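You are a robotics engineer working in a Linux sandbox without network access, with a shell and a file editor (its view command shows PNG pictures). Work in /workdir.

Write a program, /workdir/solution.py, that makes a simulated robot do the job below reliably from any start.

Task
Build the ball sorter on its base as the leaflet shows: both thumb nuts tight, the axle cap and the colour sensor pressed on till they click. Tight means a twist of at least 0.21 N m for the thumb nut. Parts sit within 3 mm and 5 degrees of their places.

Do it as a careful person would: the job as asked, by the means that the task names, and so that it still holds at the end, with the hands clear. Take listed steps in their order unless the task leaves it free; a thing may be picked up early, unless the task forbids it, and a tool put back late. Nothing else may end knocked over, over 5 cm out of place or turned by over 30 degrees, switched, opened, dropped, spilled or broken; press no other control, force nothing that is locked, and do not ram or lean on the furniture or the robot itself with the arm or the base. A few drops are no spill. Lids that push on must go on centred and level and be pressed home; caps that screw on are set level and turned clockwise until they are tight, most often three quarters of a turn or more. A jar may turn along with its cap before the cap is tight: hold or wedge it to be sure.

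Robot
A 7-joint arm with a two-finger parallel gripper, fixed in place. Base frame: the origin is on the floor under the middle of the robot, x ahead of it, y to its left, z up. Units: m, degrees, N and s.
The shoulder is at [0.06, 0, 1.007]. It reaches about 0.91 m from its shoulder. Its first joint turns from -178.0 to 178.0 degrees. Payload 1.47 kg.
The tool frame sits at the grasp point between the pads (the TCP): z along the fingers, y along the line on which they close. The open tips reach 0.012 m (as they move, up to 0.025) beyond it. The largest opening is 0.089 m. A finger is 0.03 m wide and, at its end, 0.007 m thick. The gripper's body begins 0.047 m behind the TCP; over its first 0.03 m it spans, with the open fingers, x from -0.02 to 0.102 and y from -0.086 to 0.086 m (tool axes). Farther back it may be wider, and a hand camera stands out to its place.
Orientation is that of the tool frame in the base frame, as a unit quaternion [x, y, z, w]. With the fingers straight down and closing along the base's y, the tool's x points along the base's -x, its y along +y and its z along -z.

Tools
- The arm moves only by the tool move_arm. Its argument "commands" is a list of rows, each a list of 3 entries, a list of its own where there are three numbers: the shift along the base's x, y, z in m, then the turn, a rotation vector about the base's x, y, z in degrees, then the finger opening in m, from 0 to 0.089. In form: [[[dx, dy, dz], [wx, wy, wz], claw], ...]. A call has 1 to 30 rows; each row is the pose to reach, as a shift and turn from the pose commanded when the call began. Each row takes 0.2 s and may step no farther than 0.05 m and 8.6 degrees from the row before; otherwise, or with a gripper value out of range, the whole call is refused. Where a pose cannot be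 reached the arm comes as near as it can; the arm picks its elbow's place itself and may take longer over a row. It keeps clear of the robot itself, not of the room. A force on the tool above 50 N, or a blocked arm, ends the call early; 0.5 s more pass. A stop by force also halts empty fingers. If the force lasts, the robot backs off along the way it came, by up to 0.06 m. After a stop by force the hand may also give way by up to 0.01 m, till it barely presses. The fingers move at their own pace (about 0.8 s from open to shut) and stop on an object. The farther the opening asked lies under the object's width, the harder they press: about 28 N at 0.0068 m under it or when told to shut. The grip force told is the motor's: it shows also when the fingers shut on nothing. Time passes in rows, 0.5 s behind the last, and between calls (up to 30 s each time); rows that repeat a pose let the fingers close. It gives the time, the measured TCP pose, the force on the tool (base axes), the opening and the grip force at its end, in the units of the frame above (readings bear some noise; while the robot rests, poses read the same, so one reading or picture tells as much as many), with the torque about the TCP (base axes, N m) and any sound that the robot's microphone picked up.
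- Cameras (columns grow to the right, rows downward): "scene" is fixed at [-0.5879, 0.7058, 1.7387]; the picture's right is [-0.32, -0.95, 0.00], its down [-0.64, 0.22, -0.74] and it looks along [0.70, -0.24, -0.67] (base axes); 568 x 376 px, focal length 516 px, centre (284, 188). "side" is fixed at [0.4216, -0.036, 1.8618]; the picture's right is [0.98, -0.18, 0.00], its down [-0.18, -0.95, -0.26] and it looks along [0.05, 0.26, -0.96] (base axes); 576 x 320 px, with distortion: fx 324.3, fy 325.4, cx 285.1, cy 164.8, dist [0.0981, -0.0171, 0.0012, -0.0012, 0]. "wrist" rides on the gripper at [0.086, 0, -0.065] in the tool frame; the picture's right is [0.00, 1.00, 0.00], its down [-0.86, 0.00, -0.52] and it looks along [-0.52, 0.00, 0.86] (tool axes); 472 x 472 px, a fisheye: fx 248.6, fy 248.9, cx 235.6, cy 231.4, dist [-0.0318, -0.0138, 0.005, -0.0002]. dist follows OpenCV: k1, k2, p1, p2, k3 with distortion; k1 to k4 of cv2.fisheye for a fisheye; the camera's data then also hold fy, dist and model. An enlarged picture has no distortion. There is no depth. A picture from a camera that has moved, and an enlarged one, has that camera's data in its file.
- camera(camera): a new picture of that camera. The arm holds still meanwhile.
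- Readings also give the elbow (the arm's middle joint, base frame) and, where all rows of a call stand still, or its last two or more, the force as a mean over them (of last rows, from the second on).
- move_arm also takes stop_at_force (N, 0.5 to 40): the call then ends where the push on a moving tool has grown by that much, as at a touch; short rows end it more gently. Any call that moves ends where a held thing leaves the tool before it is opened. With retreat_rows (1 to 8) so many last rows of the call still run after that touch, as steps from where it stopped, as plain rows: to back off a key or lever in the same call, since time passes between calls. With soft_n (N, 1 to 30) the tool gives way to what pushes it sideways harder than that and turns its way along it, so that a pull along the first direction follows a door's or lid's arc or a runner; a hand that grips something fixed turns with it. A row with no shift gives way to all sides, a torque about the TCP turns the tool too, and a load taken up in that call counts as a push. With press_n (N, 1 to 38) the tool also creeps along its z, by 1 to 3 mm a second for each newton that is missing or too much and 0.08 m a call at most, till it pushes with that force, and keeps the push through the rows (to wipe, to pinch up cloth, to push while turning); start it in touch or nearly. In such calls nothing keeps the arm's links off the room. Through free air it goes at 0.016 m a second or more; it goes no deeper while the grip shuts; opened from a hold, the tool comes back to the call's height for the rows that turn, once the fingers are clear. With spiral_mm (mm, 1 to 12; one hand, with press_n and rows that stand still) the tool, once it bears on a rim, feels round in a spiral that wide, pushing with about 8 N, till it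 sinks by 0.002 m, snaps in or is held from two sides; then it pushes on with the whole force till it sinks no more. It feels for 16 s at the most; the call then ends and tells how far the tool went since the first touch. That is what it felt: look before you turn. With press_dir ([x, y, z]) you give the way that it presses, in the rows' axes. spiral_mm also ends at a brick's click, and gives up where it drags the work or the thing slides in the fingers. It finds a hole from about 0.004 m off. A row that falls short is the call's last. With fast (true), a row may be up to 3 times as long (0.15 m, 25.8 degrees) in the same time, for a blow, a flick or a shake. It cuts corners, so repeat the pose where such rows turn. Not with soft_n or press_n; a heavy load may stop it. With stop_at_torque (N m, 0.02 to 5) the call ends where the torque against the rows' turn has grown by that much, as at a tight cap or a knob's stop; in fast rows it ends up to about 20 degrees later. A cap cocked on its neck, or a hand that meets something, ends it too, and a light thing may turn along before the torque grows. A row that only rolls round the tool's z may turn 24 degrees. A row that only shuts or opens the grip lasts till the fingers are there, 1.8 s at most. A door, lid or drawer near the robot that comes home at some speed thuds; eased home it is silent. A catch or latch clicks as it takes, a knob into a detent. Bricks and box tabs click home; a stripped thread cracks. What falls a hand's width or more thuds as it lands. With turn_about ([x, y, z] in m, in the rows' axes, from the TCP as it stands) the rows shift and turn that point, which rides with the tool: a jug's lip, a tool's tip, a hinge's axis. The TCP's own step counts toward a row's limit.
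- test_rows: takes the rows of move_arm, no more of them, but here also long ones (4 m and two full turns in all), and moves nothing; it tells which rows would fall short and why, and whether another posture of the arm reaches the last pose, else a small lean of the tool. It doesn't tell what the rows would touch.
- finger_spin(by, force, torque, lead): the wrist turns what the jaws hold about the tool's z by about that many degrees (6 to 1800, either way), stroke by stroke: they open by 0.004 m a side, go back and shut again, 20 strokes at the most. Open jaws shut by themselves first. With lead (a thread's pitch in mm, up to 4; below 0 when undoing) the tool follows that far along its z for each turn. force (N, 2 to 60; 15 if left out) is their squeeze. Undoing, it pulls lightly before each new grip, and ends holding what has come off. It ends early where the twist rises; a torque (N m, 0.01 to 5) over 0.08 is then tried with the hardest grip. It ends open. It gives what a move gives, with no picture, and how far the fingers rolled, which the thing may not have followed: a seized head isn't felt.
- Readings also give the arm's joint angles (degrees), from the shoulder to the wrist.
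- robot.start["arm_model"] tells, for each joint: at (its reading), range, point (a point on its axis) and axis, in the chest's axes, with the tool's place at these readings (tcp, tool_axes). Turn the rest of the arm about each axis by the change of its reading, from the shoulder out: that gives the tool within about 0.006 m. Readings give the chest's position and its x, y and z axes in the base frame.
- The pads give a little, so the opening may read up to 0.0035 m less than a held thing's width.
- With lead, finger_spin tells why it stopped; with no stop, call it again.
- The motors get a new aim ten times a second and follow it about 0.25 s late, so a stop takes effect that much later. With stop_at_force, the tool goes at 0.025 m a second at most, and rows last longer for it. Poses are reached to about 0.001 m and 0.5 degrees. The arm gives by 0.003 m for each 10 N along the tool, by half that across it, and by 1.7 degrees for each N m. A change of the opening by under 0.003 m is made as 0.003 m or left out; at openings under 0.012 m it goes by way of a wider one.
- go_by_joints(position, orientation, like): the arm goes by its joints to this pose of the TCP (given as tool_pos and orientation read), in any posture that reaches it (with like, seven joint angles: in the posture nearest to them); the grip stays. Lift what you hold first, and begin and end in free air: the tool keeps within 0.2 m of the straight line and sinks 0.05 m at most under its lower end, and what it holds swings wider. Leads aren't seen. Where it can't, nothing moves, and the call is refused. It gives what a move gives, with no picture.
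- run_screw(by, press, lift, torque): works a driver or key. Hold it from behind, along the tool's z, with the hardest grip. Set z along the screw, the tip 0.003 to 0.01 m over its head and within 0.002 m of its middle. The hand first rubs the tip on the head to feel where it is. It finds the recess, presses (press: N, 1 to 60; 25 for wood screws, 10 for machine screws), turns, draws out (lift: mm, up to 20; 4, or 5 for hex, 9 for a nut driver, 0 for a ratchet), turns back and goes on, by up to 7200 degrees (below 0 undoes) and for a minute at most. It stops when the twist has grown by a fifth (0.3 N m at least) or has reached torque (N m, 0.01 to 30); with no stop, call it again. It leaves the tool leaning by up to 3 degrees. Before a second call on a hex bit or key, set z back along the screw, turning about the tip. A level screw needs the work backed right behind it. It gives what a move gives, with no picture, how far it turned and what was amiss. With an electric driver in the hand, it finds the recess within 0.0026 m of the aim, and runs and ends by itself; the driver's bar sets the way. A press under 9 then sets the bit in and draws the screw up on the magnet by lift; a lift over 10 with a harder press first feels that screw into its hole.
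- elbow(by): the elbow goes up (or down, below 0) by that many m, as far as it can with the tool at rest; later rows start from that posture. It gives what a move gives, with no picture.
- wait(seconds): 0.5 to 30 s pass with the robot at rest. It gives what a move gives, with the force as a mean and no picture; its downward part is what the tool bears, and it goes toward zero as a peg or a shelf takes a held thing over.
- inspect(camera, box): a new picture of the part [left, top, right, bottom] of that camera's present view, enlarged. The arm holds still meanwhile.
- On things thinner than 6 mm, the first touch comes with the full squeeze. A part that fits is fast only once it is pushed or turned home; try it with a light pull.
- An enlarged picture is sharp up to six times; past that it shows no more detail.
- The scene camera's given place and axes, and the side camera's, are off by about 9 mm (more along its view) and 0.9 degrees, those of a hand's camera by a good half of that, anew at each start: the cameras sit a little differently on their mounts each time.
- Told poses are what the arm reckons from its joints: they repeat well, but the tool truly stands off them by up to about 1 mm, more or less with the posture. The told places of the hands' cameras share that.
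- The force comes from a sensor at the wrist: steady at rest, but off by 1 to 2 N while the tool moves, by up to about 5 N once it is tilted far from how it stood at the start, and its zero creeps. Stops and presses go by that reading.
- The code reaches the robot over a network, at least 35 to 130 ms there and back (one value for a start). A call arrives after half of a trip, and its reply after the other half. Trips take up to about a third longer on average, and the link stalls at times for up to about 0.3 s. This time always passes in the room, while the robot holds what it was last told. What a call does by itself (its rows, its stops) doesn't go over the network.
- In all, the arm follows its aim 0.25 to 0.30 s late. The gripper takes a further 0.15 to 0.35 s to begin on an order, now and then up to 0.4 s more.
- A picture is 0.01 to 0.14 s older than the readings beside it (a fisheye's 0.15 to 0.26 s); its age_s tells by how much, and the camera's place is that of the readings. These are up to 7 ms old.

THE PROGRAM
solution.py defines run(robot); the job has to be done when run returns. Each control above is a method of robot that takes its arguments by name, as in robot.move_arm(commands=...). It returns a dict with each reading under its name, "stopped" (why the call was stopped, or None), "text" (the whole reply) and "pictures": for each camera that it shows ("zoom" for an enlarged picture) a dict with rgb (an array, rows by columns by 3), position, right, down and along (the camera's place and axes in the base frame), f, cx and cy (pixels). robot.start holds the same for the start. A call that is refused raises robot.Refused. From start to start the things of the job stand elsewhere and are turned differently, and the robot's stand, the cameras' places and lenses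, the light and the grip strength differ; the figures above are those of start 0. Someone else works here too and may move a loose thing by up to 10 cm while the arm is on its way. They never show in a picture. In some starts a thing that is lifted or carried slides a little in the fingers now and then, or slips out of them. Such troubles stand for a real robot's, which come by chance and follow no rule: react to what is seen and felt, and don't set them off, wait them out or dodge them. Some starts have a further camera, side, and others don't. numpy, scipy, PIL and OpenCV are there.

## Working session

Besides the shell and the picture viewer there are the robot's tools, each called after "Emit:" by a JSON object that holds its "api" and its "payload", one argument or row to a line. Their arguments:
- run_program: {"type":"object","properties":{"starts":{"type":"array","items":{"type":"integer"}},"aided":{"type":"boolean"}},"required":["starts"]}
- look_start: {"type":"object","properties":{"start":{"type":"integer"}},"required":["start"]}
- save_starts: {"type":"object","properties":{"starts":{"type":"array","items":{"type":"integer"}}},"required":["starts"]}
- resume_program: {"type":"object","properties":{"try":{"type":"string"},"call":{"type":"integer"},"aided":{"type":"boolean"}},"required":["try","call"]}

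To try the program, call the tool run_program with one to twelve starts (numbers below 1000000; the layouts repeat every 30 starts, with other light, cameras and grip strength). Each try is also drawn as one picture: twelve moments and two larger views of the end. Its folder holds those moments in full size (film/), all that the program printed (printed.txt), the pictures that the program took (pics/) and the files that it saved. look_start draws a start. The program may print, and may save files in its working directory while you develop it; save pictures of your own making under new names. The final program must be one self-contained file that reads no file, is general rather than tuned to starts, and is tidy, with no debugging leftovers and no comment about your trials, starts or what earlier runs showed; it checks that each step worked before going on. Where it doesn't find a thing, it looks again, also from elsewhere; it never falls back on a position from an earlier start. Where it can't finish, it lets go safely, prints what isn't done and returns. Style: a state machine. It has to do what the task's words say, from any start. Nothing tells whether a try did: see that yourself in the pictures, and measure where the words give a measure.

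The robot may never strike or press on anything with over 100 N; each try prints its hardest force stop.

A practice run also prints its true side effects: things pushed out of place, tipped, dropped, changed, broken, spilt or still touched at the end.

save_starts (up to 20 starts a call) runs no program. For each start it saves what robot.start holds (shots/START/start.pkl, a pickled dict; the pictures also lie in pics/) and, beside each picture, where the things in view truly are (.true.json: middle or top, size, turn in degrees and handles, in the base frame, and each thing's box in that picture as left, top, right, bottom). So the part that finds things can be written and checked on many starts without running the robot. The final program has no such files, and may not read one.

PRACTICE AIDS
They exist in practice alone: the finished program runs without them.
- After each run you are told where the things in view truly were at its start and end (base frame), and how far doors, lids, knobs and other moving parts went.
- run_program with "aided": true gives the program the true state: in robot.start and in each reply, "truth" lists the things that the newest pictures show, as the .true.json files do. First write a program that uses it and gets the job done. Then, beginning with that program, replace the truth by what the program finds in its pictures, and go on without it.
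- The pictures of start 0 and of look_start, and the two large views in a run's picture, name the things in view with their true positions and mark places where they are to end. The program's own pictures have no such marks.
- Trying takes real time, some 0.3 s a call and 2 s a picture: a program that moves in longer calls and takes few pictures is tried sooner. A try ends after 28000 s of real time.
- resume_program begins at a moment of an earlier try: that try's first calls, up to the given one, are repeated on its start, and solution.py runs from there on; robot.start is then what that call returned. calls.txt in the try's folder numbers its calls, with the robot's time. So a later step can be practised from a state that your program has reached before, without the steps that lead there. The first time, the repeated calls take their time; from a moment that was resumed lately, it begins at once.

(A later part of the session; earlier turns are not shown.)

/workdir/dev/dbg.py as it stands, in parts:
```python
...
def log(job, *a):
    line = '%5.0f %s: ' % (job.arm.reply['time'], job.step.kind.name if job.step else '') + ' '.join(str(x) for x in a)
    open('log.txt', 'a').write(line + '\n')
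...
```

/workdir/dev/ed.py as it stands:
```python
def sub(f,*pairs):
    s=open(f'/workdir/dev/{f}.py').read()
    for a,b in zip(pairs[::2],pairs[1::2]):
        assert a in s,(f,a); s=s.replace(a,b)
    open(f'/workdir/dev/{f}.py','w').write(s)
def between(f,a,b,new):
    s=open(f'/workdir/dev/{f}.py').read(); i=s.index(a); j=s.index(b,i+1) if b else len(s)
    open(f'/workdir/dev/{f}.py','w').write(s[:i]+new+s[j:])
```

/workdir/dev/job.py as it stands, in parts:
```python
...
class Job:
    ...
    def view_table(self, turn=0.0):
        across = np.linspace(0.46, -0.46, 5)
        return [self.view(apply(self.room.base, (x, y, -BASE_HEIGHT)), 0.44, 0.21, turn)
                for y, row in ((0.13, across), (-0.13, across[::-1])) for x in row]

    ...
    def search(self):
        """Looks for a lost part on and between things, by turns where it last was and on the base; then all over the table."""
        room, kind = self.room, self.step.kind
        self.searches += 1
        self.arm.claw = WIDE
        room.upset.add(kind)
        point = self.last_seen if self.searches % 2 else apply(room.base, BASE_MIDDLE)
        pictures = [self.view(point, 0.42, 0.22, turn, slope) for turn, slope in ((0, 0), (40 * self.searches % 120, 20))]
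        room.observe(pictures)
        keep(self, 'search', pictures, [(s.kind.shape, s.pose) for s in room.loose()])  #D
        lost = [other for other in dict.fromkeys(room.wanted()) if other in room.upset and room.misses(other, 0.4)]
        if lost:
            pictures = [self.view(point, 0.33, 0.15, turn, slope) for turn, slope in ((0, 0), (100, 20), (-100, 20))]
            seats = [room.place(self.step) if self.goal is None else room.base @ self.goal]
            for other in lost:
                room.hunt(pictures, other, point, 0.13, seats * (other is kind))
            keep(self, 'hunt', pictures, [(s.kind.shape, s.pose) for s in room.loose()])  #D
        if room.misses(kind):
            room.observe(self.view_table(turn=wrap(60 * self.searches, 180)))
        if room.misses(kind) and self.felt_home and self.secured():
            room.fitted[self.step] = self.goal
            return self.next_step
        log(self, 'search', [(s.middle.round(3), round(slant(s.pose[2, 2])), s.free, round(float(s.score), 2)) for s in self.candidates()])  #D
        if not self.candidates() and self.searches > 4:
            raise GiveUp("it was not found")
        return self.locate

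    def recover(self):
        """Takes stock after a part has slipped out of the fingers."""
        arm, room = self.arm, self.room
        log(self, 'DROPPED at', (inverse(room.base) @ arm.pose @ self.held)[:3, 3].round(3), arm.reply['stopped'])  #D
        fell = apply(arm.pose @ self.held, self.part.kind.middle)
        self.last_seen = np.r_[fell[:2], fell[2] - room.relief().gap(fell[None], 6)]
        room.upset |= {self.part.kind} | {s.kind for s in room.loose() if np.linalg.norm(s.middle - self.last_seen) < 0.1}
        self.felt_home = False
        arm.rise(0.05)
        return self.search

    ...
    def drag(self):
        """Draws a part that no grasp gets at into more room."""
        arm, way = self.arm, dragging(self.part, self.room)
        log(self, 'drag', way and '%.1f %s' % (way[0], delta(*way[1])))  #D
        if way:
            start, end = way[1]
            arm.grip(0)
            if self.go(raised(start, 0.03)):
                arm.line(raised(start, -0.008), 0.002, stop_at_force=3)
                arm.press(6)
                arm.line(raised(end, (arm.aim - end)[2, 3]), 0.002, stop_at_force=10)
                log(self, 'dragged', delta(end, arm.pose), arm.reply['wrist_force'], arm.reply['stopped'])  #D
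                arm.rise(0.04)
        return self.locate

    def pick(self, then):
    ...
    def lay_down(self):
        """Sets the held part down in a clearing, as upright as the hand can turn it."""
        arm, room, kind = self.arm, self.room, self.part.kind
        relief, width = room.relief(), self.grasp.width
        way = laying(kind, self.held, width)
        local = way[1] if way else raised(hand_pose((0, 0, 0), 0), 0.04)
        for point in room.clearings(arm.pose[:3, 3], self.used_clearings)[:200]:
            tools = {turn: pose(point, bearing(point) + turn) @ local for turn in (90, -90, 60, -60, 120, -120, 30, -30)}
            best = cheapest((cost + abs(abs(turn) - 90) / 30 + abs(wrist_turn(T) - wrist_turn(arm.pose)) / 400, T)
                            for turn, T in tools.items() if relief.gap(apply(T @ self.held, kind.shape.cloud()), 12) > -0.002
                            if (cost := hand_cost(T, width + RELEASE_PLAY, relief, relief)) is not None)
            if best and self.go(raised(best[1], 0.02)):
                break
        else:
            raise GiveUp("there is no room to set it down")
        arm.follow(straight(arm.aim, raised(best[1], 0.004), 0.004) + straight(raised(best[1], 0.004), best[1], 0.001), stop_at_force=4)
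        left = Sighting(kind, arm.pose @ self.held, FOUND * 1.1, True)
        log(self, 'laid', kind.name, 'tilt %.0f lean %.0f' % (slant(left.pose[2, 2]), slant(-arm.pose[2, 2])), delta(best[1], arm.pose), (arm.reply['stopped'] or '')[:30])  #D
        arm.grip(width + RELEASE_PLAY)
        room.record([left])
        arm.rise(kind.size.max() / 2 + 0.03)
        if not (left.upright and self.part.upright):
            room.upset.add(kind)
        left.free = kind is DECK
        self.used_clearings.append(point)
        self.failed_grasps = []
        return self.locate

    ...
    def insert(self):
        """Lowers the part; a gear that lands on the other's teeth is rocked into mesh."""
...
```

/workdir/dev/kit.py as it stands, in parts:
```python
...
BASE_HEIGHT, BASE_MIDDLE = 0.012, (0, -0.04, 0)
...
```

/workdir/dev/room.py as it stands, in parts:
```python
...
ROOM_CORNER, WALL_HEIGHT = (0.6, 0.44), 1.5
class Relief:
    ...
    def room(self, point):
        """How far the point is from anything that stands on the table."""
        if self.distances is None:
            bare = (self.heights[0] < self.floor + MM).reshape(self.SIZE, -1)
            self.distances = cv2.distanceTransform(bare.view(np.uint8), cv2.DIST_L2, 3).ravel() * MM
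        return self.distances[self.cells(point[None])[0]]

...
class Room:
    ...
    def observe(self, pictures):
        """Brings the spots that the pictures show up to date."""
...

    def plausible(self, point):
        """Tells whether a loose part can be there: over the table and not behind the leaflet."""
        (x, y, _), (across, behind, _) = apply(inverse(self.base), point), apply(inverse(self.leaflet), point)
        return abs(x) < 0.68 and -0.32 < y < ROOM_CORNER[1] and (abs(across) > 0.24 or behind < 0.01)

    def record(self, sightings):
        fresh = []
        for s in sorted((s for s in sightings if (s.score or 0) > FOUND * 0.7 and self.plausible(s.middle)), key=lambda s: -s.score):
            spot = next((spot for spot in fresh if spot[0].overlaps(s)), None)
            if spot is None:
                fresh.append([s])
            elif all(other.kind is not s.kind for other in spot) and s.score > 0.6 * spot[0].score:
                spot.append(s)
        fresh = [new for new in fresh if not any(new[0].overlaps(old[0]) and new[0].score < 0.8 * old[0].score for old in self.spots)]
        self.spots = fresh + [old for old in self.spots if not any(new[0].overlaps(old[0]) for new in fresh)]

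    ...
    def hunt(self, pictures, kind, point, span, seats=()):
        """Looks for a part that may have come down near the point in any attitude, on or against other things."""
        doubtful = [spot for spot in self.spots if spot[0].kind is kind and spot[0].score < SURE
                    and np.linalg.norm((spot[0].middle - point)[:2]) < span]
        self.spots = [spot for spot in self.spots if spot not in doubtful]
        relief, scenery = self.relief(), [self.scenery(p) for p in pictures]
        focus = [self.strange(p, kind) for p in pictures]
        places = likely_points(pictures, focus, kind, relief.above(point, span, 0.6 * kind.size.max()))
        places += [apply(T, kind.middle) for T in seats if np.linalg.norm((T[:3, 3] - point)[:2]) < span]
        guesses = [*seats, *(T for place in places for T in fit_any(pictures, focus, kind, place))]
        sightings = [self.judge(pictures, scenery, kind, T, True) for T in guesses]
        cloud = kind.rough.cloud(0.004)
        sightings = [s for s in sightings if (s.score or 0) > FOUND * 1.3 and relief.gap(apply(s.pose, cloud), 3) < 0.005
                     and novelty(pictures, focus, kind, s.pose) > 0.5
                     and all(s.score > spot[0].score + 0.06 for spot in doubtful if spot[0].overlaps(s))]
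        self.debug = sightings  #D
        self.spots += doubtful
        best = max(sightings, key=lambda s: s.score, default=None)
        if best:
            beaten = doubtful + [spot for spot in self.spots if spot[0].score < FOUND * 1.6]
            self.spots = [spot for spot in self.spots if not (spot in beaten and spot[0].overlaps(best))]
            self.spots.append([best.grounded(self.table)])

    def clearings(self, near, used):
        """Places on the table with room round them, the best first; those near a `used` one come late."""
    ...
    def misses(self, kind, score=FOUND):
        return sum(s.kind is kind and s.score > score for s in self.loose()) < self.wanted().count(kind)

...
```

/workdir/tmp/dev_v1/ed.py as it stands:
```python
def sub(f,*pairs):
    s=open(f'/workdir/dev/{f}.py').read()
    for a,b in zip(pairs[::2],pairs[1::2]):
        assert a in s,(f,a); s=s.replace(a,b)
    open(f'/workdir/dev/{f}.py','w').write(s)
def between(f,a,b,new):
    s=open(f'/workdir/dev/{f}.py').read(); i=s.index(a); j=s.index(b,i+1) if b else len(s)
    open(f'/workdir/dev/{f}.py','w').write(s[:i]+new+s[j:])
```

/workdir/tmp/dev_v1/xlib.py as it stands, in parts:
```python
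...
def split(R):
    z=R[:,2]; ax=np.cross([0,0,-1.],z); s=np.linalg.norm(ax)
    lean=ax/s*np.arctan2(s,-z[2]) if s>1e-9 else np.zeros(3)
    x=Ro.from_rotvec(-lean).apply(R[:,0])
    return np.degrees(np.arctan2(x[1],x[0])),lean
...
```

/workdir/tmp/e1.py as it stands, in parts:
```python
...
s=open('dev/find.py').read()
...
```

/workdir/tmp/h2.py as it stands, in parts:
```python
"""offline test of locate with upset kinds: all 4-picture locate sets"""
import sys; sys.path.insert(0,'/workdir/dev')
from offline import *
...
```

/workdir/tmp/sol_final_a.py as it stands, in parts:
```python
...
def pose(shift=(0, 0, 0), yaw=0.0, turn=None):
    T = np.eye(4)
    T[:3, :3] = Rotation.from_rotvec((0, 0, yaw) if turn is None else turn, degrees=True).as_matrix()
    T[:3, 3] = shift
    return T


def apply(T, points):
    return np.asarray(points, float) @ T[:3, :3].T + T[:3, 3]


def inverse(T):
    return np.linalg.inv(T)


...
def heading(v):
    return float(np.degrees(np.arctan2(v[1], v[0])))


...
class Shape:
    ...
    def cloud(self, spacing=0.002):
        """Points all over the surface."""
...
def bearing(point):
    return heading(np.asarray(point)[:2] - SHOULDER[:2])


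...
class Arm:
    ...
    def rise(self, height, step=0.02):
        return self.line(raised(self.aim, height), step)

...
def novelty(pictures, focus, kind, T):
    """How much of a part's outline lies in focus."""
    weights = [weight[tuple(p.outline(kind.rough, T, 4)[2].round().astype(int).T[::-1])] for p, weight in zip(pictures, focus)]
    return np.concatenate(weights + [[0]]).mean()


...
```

View /workdir/tmp/a.png

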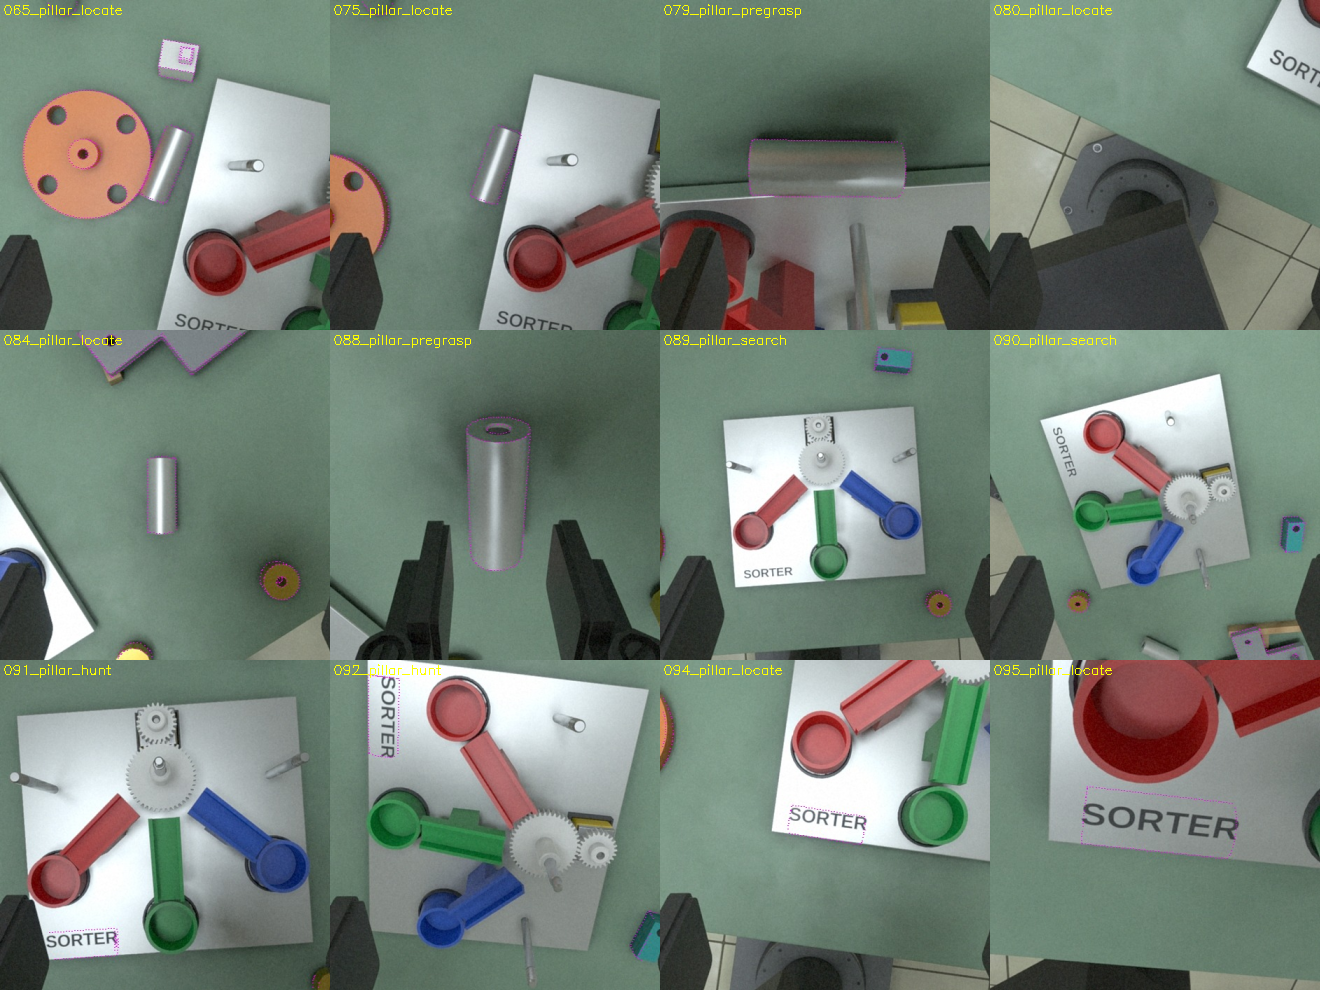

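```bash
cd /workdir && cat > tmp/e51.py <<'EOF'
import sys; sys.path.insert(0,'/workdir/dev')
from ed import *
between('room','    def plausible(','    def record(','''    def plausible(self, sighting):
        """Tells whether a loose part can be there: over the table, not sunk into it or the base, not behind the leaflet."""
        x, y, z = apply(inverse(self.base) @ sighting.pose, sighting.kind.rough.cloud(0.004)).T
        floor = np.where((np.abs(x) < 0.125) & (np.abs(y - BASE_MIDDLE[1]) < 0.11), 0, -BASE_HEIGHT)
        across, behind, _ = apply(inverse(self.leaflet), sighting.middle)
        return (abs(x.mean()) < 0.68 and -0.32 < y.mean() < ROOM_CORNER[1] and np.mean(z < floor - 0.003) < 0.2
                and (abs(across) > 0.24 or behind < 0.01))

''')
sub('room','self.plausible(s.middle)','self.plausible(s)',
'''                     and novelty(pictures, focus, kind, s.pose) > 0.5''','''                     and self.plausible(s) and novelty(pictures, focus, kind, s.pose) > 0.5''')
sub('job','''        if room.misses(kind):
            room.observe(self.view_table(''','''        if room.misses(kind, 0.4) or self.searches > 1:
            room.observe(self.view_table(''',
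'''        self.felt_home = False
        arm.rise(0.05)''','''        self.felt_home, self.searches = False, 0
        arm.rise(0.05)''',
'''                arm.rise(0.04)
        return self.locate
''','''                arm.rise(0.04)
        return self.search
''',
'''        for point in room.clearings(arm.pose[:3, 3], self.used_clearings)[:200]:
            tools = {turn: pose(point, bearing(point) + turn) @ local for''','''        axis = (local @ self.held)[:3, 2]
        local = pose(yaw=-heading(axis) * (abs(axis[2]) < 0.7)) @ local
        for point in room.clearings(arm.pose[:3, 3], self.used_clearings)[:200]:
            tools = {turn: pose(point, bearing(point) + turn) @ local for''',
'''"""Sets the held part down in a clearing, as upright as the hand can turn it."""''','''"""Sets the held part down in a clearing, as upright as the hand can turn it, or else lying crosswise to the arm."""''')
EOF
python3 tmp/e51.py; python3 dev/build.py resume 040_start60 9 '{"until":12}'; grep -n " 87[0-9]\.\| 88[0-9]\.\| 58[0-9]\." runs/040_start60/calls.txt; cat tmp/h2.py
```

```text
time 561.2
['276 561.2 s move_arm', '277 561.4 s inspect']
288:288 581.5 s move_arm
289:289 583.4 s move_arm
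290:290 585.4 s move_arm
291:291 586.9 s move_arm
292:292 588.9 s move_arm
389:389 870.1 s move_arm
390:390 871.1 s move_arm
391:391 871.2 s inspect
392:392 874.2 s move_arm
393:393 875.6 s move_arm
394:394 877.5 s move_arm
395:395 879.5 s move_arm
396:396 881.0 s move_arm
397:397 882.9 s move_arm
398:398 886.1 s move_arm
399:399 886.3 s inspect
"""offline test of locate with upset kinds: all 4-picture locate sets"""
import sys; sys.path.insert(0,'/workdir/dev')
from offline import *
import re,os
from multiprocessing import Pool
kinds={s.kind.name.replace(' ',''):s.kind for s in STEPS}
def cases(pats):
    for pat in pats:
        for run in sorted(glob.glob('/workdir/runs/'+pat)):
            fs=sorted(glob.glob(run+'/dbg/*_locate.pkl')); groups={}
            for f in fs: groups.setdefault(pickle.load(open(f,'rb'))['time'],[]).append(f)
            for g in groups.values():
                if len(g)==4: yield os.path.basename(run),g,os.path.basename(g[0]).split('_')[1]
def one(c):
    run,fs,name=c; P=[pic(f) for f in fs]; kind=kinds[name]; t=P[0].info['time']
    st=[int(f[-6:-4]) for f in sorted(glob.glob(f'/workdir/runs/{run}/state*.pkl')) if pickle.load(open(f,'rb'))['time']<=t and int(f[-6:-4])<20 and STEPS[int(f[-6:-4])].kind is kind][-1]
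    r=room_of(run,st); r.base=P[0].info['base']; seen=P[0].info['poses']; r.upset={kind}
    point=meeting([p.camera[:3,3] for p in P],[p.on_plane(p.size/2,0.7) for p in P])
    r.spots=[sp for sp in r.spots if sp[0].kind is not kind or (np.linalg.norm(sp[0].middle-point)>0.03 and any(np.linalg.norm((sp[0].pose-T)[:3,3])<0.005 for T in seen))]
    tr=[x for p in P for x in (p.truth or []) if x['name'].split()[-1]==kind.name.split()[-1] and ('gear' not in kind.name or x['name']==kind.name)]
    tr=min(tr,key=lambda x:np.linalg.norm(x['centre']-point)) if tr else None
    if tr is None or np.linalg.norm(tr['centre']-point)>0.05: tr=None
    def state():
        S=[s for s in r.loose() if s.kind is kind and np.linalg.norm(s.middle-point)<0.03]
        if not S: return None,'none'
        s=S[0]; return s,'%.2f t%.0f%s'%(s.score,slant(s.pose[2,2]),' free'*s.free)+(' d%.0f'%(1000*np.linalg.norm(tr['centre']-s.middle)) if tr else '')
    r.observe(P); s,a=state(); t0=time.time(); b=''
    if not s or s.score<SURE: r.hunt(P,kind,point,0.05); s,b=state()
    return '%s %s %s true %s | %s | %s (%.0fs)'%(run[:3]+run[9:],P[0].name[:3],name,tr and tr['tilt'],a,b if b!=a else '=',time.time()-t0)
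if __name__=='__main__':
    C=list(cases(sys.argv[1].split(','))); print(len(C))
    with Pool(2) as pool:
        for r in pool.imap(one,C): print(r,flush=True)
```

Emit:
{"api": "resume_program", "payload": {
  "try": "040_start60",
  "call": 291
}}

```text
start 60: the program ran to its end; ended at 1047 s after 178 calls; force stops 0; side effects: none; picture: runs/041_start60/film.png
truly, at the start (base frame, m): motor middle [0.515, 0.475, 0.763], turned -130.0 degrees; small gear middle [0.058, 0.597, 0.75], turned -27.0 degrees; large gear middle [0.167, 0.562, 0.761], turned 113.0 degrees; chute middle [0.103, 0.47, 0.769], turned 80.0 degrees; catch cup middle [0.514, 0.12, 0.754], turned 80.0 degrees; chute middle [0.258, 0.241, 0.769], turned 152.0 degrees; catch cup middle [0.677, 0.007, 0.754], turned 71.0 degrees; chute middle [0.237, 0.682, 0.769], turned -4.0 degrees; catch cup middle [0.569, 0.046, 0.754], turned -134.0 degrees; pillar middle [0.194, 0.363, 0.771], turned 4.0 degrees; pillar middle [0.331, 0.62, 0.771], turned -131.0 degrees; deck plate middle [0.753, 0.135, 0.765], turned -39.0 degrees; pocket disc middle [0.28, 0.492, 0.754], turned -39.0 degrees; feed tube middle [0.63, -0.081, 0.763], turned -128.0 degrees; hopper middle [0.123, 0.648, 0.761], turned -68.0 degrees; sensor bracket middle [0.386, 0.518, 0.76], turned -41.0 degrees
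truly, at the end (base frame, m): motor middle [0.479, 0.381, 0.775], turned -135.0 degrees; small gear middle [0.479, 0.381, 0.791], turned -88.0 degrees; large gear middle [0.449, 0.35, 0.802], turned 84.0 degrees; chute middle [0.382, 0.356, 0.781], turned 175.0 degrees; catch cup middle [0.325, 0.361, 0.766], turned 72.0 degrees; chute middle [0.402, 0.302, 0.781], turned -135.0 degrees; catch cup middle [0.361, 0.262, 0.766], turned 117.0 degrees; chute middle [0.455, 0.282, 0.781], turned -85.0 degrees; catch cup middle [0.46, 0.225, 0.766], turned -55.0 degrees; pillar middle [0.519, 0.281, 0.783], turned 153.0 degrees; pillar middle [0.38, 0.419, 0.783], turned -133.0 degrees; deck plate middle [0.457, 0.357, 0.825], turned -45.0 degrees; pocket disc middle [0.189, 0.484, 0.754], turned -120.0 degrees; feed tube middle [0.63, -0.081, 0.763], turned -128.0 degrees; hopper middle [0.123, 0.648, 0.761], turned -68.0 degrees; sensor bracket middle [0.005, 0.555, 0.76], turned 6.0 degrees
```

```bash
cd /workdir && grep -v "review\|held\|pre (" runs/041_start60/log.txt | cut -c1-170
```

```text
  593 pillar: not there
  602 pillar: at [0.332 0.619 0.771] tilt 0  [('pillar', 0.62)] 
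  602 pillar: grasp pillar fit w 24 cost 1.1 lean 0 roll -6
  630 pillar: insert entry 85.0 (0.7 0.2 0.6 | -0.1 0.1 0.3) F [-0.7, -0.3, 0.2] stopped in row 10: t base (-0.1 -0.8 0.1 | 0.0 0.0 -0.0) 0.68 0.68
  633 pillar: verify (0.2 -0.1 0.0 | 0.0 0.0 0.0) sup 0.62 
  642 pillar: search [(array([0.333, 0.449, 0.752]), 90, False, 0.45)]
  668 pillar: at [0.333 0.449 0.752] tilt 90  [('pillar', 0.52)] 
  668 pillar: grasp pocket disc move w 24 cost 1.7 lean 0 roll -0
  705 pillar: laid pocket disc tilt 0 lean 0 (0.4 -0.4 -0.3 | 0.0 0.0 -0.2) 
  732 pillar: at [0.338 0.442 0.752] tilt 90  [('pillar', 0.52)] 
  732 pillar: grasp sensor bracket move w 22 cost 1.3 lean 0 roll 80
  770 pillar: laid sensor bracket tilt 0 lean 0 (-0.2 -0.3 -0.4 | 0.1 -0.1 -0.2) 
  789 pillar: unwind [8.9, 26.7, 62.9, 114.5, -36.7, 57.3, -77.3]
  802 pillar: at [0.338 0.442 0.752] tilt 90  [('pillar', 0.5)] 
  802 pillar: grasp pillar turn w 66 cost 7.9 lean 8 roll 78
  842 pillar: laid pillar tilt 92 lean 0 (0.3 -0.1 -0.2 | -0.1 -0.1 -0.0) 
  867 pillar: at [0.551 0.113 0.752] tilt 90  [('pillar', 0.41)] 
  867 pillar: grasp pillar move w 24 cost 8.3 lean 18 roll 87
  905 pillar: laid pillar tilt 12 lean 60 (0.3 -0.3 0.1 | 0.2 0.1 0.1) 
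  933 pillar: at [0.612 0.036 0.771] tilt 0  [('pillar', 0.49)] 
  933 pillar: grasp pillar fit w 24 cost 1.1 lean 0 roll -4
  933 pillar: unwind [52.0, 30.3, -65.2, 108.4, 38.8, 63.2, 77.6]
  982 pillar: insert entry 85.0 (0.1 0.0 0.4 | 0.1 0.2 0.0) F [-0.4, -0.1, 0.0] stopped in row 9: th base (0.0 0.7 0.2 | 0.0 0.0 0.0) 0.69 0.69
  985 pillar: verify (0.7 -0.3 0.0 | 0.0 0.0 0.0) sup 0.66 
  996 deck plate: at [0.753 0.134 0.766] tilt 0 free [('deck plate', 0.71)] 
  996 deck plate: grasp deck plate fit w 44 cost 3.1 lean 0 roll -55
 1023 deck plate: insert entry 47.0 (-0.6 -0.5 -24.4 | -0.1 -0.0 0.0) F [-0.4, 0.0, -1.5] stopped in row 19: t base (-0.0 0.0 -0.2 | 0.0 0.0 -0.0) 0.11 0.11
 1030 deck plate: wiggle (-0.5 0.6 -8.4 | -0.3 -0.1 -0.1) [-3.9, -2.1, 1.3] [0.04, 0.16, 0.05]
 1036 deck plate: wiggle (-0.5 0.6 -8.4 | -0.3 -0.1 -0.1) [-2.1, -2.0, 2.2] [0.14, 0.21, 0.07]
 1043 deck plate: wiggle (-0.4 0.7 -0.3 | -0.2 0.0 -0.1) [-4.8, -2.7, 3.7] [0.14, 0.28, 0.21]
 1043 deck plate: offset (-0.5 -0.9 -0.0 | -0.2 0.1 -0.1)
 1047 deck plate: verify (0.6 0.6 0.0 | 0.0 0.0 0.0) sup 0.68 
```

```bash
cd /workdir && awk '$1>=255 && $1<=400' runs/040_start44/log.txt | grep -v "held\|pre (" | cut -c1-150; echo; grep -h -A1 "go failed" runs/040_start{51,69}/log.txt | cut -c1-260; echo; grep -h "deck plate: \(insert\|wiggle\|offset\|spiral\|verify\)" runs/040_start{51,66,50}/log.txt | cut -c1-150
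```

```text
  260 red chute: at [0.391 0.353 0.769] tilt 0  [('red chute', 0.7)] 
  260 red chute: grasp red chute fit w 24 cost 2.2 lean 0 roll 39
  279 red chute: laid red chute tilt 0 lean 0 (-0.4 -0.3 0.0 | 0.1 -0.2 0.1) stopped in row 10: the force o
  291 red chute: at [0.366 0.26  0.769] tilt 0  [('red chute', 0.71)] 
  291 red chute: grasp red chute fit w 24 cost 2.5 lean 0 roll 90
  320 red chute: insert entry 15.0 (0.7 -0.1 -0.3 | -0.1 0.0 0.2) F [0.6, -0.9, 0.7] stopped in row 20: t base (-0.2 -0.7 -0.7 | 0.0 0.0 -0.0) 0.64 0.
  322 red chute: verify (0.2 0.1 0.0 | 0.0 0.0 0.0) sup 0.72 
  332 green chute: at [0.599 0.194 0.769] tilt 0  [('green chute', 0.74)] 
  332 green chute: grasp green chute fit w 24 cost 2.0 lean 0 roll -7
  356 green chute: insert entry 15.0 (0.6 -0.0 0.1 | 0.1 -0.3 0.1) F [-0.4, -0.3, 1.2] stopped in row 19: t base (0.3 0.4 0.1 | 0.0 0.0 0.0) 0.68 0.68
  359 green chute: verify (-0.5 -0.1 0.0 | 0.0 0.0 -0.0) sup 0.65 
  367 blue chute: at [0.301 0.034 0.769] tilt 0  [('blue chute', 0.72)] 
  367 blue chute: grasp blue chute fit w 24 cost 2.7 lean 0 roll -109
  388 blue chute: laid blue chute tilt 0 lean 0 (-0.1 0.5 0.2 | -0.1 0.1 0.2) 
  392 blue chute: unwind [-23.3, -3.1, 55.9, 138.8, 3.6, 43.0, 87.5]

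 1246 feed tube: go failed None (-9.2 13.1 -339.0 | 20.9 14.0 -110.9) [-1.8, 46.6, -5.6, 21.1, 5.0, 91.0, -1.1]
 1246 feed tube: unwind [-1.8, 46.6, -5.6, 21.1, 5.0, 91.0, -1.1]
--
   24 : go failed None (-18.7 11.4 5.3 | 0.5 2.8 11.1) [43.6, 65.1, 33.3, 22.7, -38.2, 104.6, -32.5]
   27 : unwind [2.4, 49.3, 62.3, 57.7, -24.3, 101.9, -114.7]

  609 deck plate: insert entry 47.0 (-0.6 -0.2 -22.9 | -0.1 -0.3 0.1) F [-1.3, 0.3, -1.7] stopped in row 20: t base (-0.0 0.0 0.3 | 0.0 0.0 -0.0) 0.07
  615 deck plate: wiggle (-0.8 -0.0 -8.3 | 0.1 0.1 0.2) [-1.4, 2.1, 0.4] [0.08, 0.09, -0.11]
  621 deck plate: wiggle (-0.7 -0.3 -8.3 | 0.1 -0.1 0.2) [-1.5, 1.5, 2.1] [0.14, 0.14, -0.16]
  628 deck plate: wiggle (-0.7 -0.4 -8.3 | 0.1 -0.1 0.3) [-1.5, 1.6, 2.3] [0.13, 0.11, -0.21]
  634 deck plate: wiggle (-1.0 0.1 0.1 | 0.1 -0.1 0.3) [-2.0, 1.0, 2.3] [0.16, 0.1, -0.18]
  634 deck plate: offset (-1.1 -0.3 -0.1 | 0.1 -0.0 -0.3)
  638 deck plate: verify (0.6 0.5 0.0 | 0.0 0.0 0.2) sup 0.68 
  623 deck plate: insert entry 47.0 (-3.4 -0.4 -23.9 | -0.0 -0.1 0.1) F [-0.4, -0.7, -1.1] stopped in row 19: t base (0.1 0.5 -0.4 | 0.0 0.0 -0.0) 0.6
  630 deck plate: wiggle (-0.9 1.0 -7.8 | -0.2 0.0 0.1) [-3.3, -2.6, 0.6] [-0.06, -0.16, 0.03]
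  636 deck plate: wiggle (-1.1 1.0 -7.8 | -0.2 0.0 0.2) [-2.1, -2.7, 1.2] [-0.09, -0.16, 0.02]
  643 deck plate: wiggle (-1.2 0.9 -7.7 | -0.2 0.0 0.2) [-4.6, -3.0, 3.6] [-0.2, -0.25, 0.05]
  649 deck plate: wiggle (-0.4 1.1 0.2 | -0.2 0.1 0.2) [-1.6, -2.3, -1.3] [-0.06, -0.15, -0.05]
  649 deck plate: offset (-0.4 -1.1 0.0 | -0.2 0.1 -0.0)
  653 deck plate: verify (0.6 0.8 0.0 | 0.0 0.0 0.0) sup 0.76 
  794 deck plate: insert entry 47.0 (0.2 0.2 -23.6 | 0.0 0.1 0.2) F [0.3, -0.7, -1.4] stopped in row 20: t base (-0.0 0.0 -0.3 | 0.0 0.0 -0.0) 0.12 0.
  801 deck plate: wiggle (0.7 0.6 -6.1 | -0.2 0.6 0.1) [-2.3, -2.7, 0.8] [-0.15, -0.14, -0.22]
  807 deck plate: wiggle (0.8 0.6 -0.5 | -0.1 0.3 0.1) [-1.0, -3.0, 0.9] [-0.01, -0.02, -0.12]
  807 deck plate: offset (0.9 -0.9 4.6 | -0.2 -2.5 -0.2)
  825 deck plate: spiral (0.3 3.6 0.9 | -0.2 0.8 -2.3)
  825 deck plate: offset (1.2 -2.0 0.2 | -0.1 -0.2 1.2)
  829 deck plate: verify (0.4 -0.6 0.0 | 0.0 0.0 0.9) sup 0.72 
```

```bash
cd /workdir && python3 - <<'EOF'
import glob,re
for d in sorted(glob.glob('runs/03[23]*')+glob.glob('runs/040*')):
    L=[l for l in open(d+'/log.txt').read().split('\n') if ': ' in l]
    last=None
    for l in L:
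        if ': grasp ' in l: last=[l]
        elif last is not None:
            last.append(l)
            if ': laid' in l:
                if ' fit ' in last[0]: print(d[5:], last[0][:80].strip(), [re.sub(r'.*?: ','',x,count=1)[:46] for x in last[1:-1] if 'pre (' not in x][:3])
                last=None
EOF
```

```text
032_start4 1232 feed tube: grasp feed tube fit w 22 cost 3.2 lean 0 roll 25 ['held (1.6 0.2 15.4 | 1.0 -16.4 0.3) sup 0.15 0']
033_start1 255 red chute: grasp red chute fit w 24 cost 2.7 lean 0 roll 118 []
033_start1 474 blue chute: grasp blue chute fit w 24 cost 2.2 lean 0 roll -0 []
033_start23 1152 sensor bracket: grasp sensor bracket fit w 29 cost 10.2 lean 24 roll 31 ['held (0.3 -0.1 -0.5 | 4.4 -0.1 0.3) sup 0.38 0']
033_start23 1229 colour sensor: grasp colour sensor fit w 45 cost 8.0 lean 9 roll -98 ['held (-20.1 0.5 11.8 | -5.0 39.2 -1.4) sup 0.4']
040_start44 260 red chute: grasp red chute fit w 24 cost 2.2 lean 0 roll 39 []
040_start44 367 blue chute: grasp blue chute fit w 24 cost 2.7 lean 0 roll -109 []
040_start44 404 blue chute: grasp blue chute fit w 24 cost 2.5 lean 0 roll -90 []
040_start60 371 blue chute: grasp blue chute fit w 24 cost 3.2 lean 0 roll 101 []
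```

```bash
cd /workdir && python3 - <<'EOF'
import glob,pickle,numpy as np
R=[]
for f in sorted(glob.glob('shots/*/start.pkl')):
    s=pickle.load(open(f,'rb')); R.append(list(s['chest position'])+list(s['arm_model']['joints'][1]['point'] if 'joints' in s['arm_model'] else []))
R=np.array(R); print(len(R),R.min(0),R.max(0)); print(list(s.keys())); print(str(s['arm_model'])[:500])
EOF
python3 -c "import black" ; python3 -c "import pycodestyle"; python3 dev/build.py final; awk 'length>120 {print FNR": "length}' solution.py | tr '\n' ' '
```

```text
30 [-2.0000e-04 -2.0000e-04  1.0068e+00] [2.0000e-04 2.0000e-04 1.0072e+00]
['stopped', 'text', 'time', 'tool_pos', 'orientation', 'wrist_force', 'ft_torque', 'gripper_width', 'gripper_force', 'joint angles', 'elbow', 'chest position', 'chest axes', 'pictures', 'arm_model']
{'at': [59.72, -30.6, -21.68, 125.53, -10.91, 83.4, -137.96], 'range': [[-175.0, 175.0], [-116.0, 118.0], [-175.0, 175.0], [-3.0, 181.0], [-175.0, 175.0], [-95.0, 178.0], [-175.0, 175.0]], 'point': [[0.06, 0.0, 0.0], [0.06, 0.0, 0.0], [-0.0152, -0.1288, 0.2522], [0.0227, -0.1023, 0.277], [0.2915, 0.1207, 0.3132], [0.2915, 0.1207, 0.3132], [0.3479, 0.1717, 0.2162]], 'axis': [[0.0, 0.0, 1.0], [-0.8635, 0.5043, 0.0], [-0.2567, -0.4396, 0.8607], [-0.642, 0.7432, 0.1881], [0.7371, 0.6659, -0.1152], [
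286: 121 320: 126 322: 124 330: 124 380: 130 381: 132 404: 123 408: 123 417: 123 421: 122 425: 130 426: 130 427: 125 429: 130 797: 123 845: 125 937: 123 977: 122 990: 127 1039: 122 1082: 121 1087: 122 1115: 127 1197: 124 1206: 126 1212: 134 1216: 130 1238: 121 1261: 128 1277: 121 1336: 121 1340: 127 1359: 122 1382: 121 1383: 128 1392: 129 1417: 121 1505: 121 1507: 126 1586: 122 1607: 125 1658: 127 1664: 122 1686: 122 1692: 125 1696: 129 1700: 131 1707: 123 1730: 126 1763: 124 1771: 121 1773: 125 1779: 136 1824: 126 1829: 132 1840: 123 1867: 122 1895: 131 1931: 121 1937: 128 1943: 134 1960: 121 Traceback (most recent call last):
  File "<string>", line 1, in <module>
    import black
ModuleNotFoundError: No module named 'black'
Traceback (most recent call last):
  File "<string>", line 1, in <module>
    import pycodestyle
ModuleNotFoundError: No module named 'pycodestyle'
```

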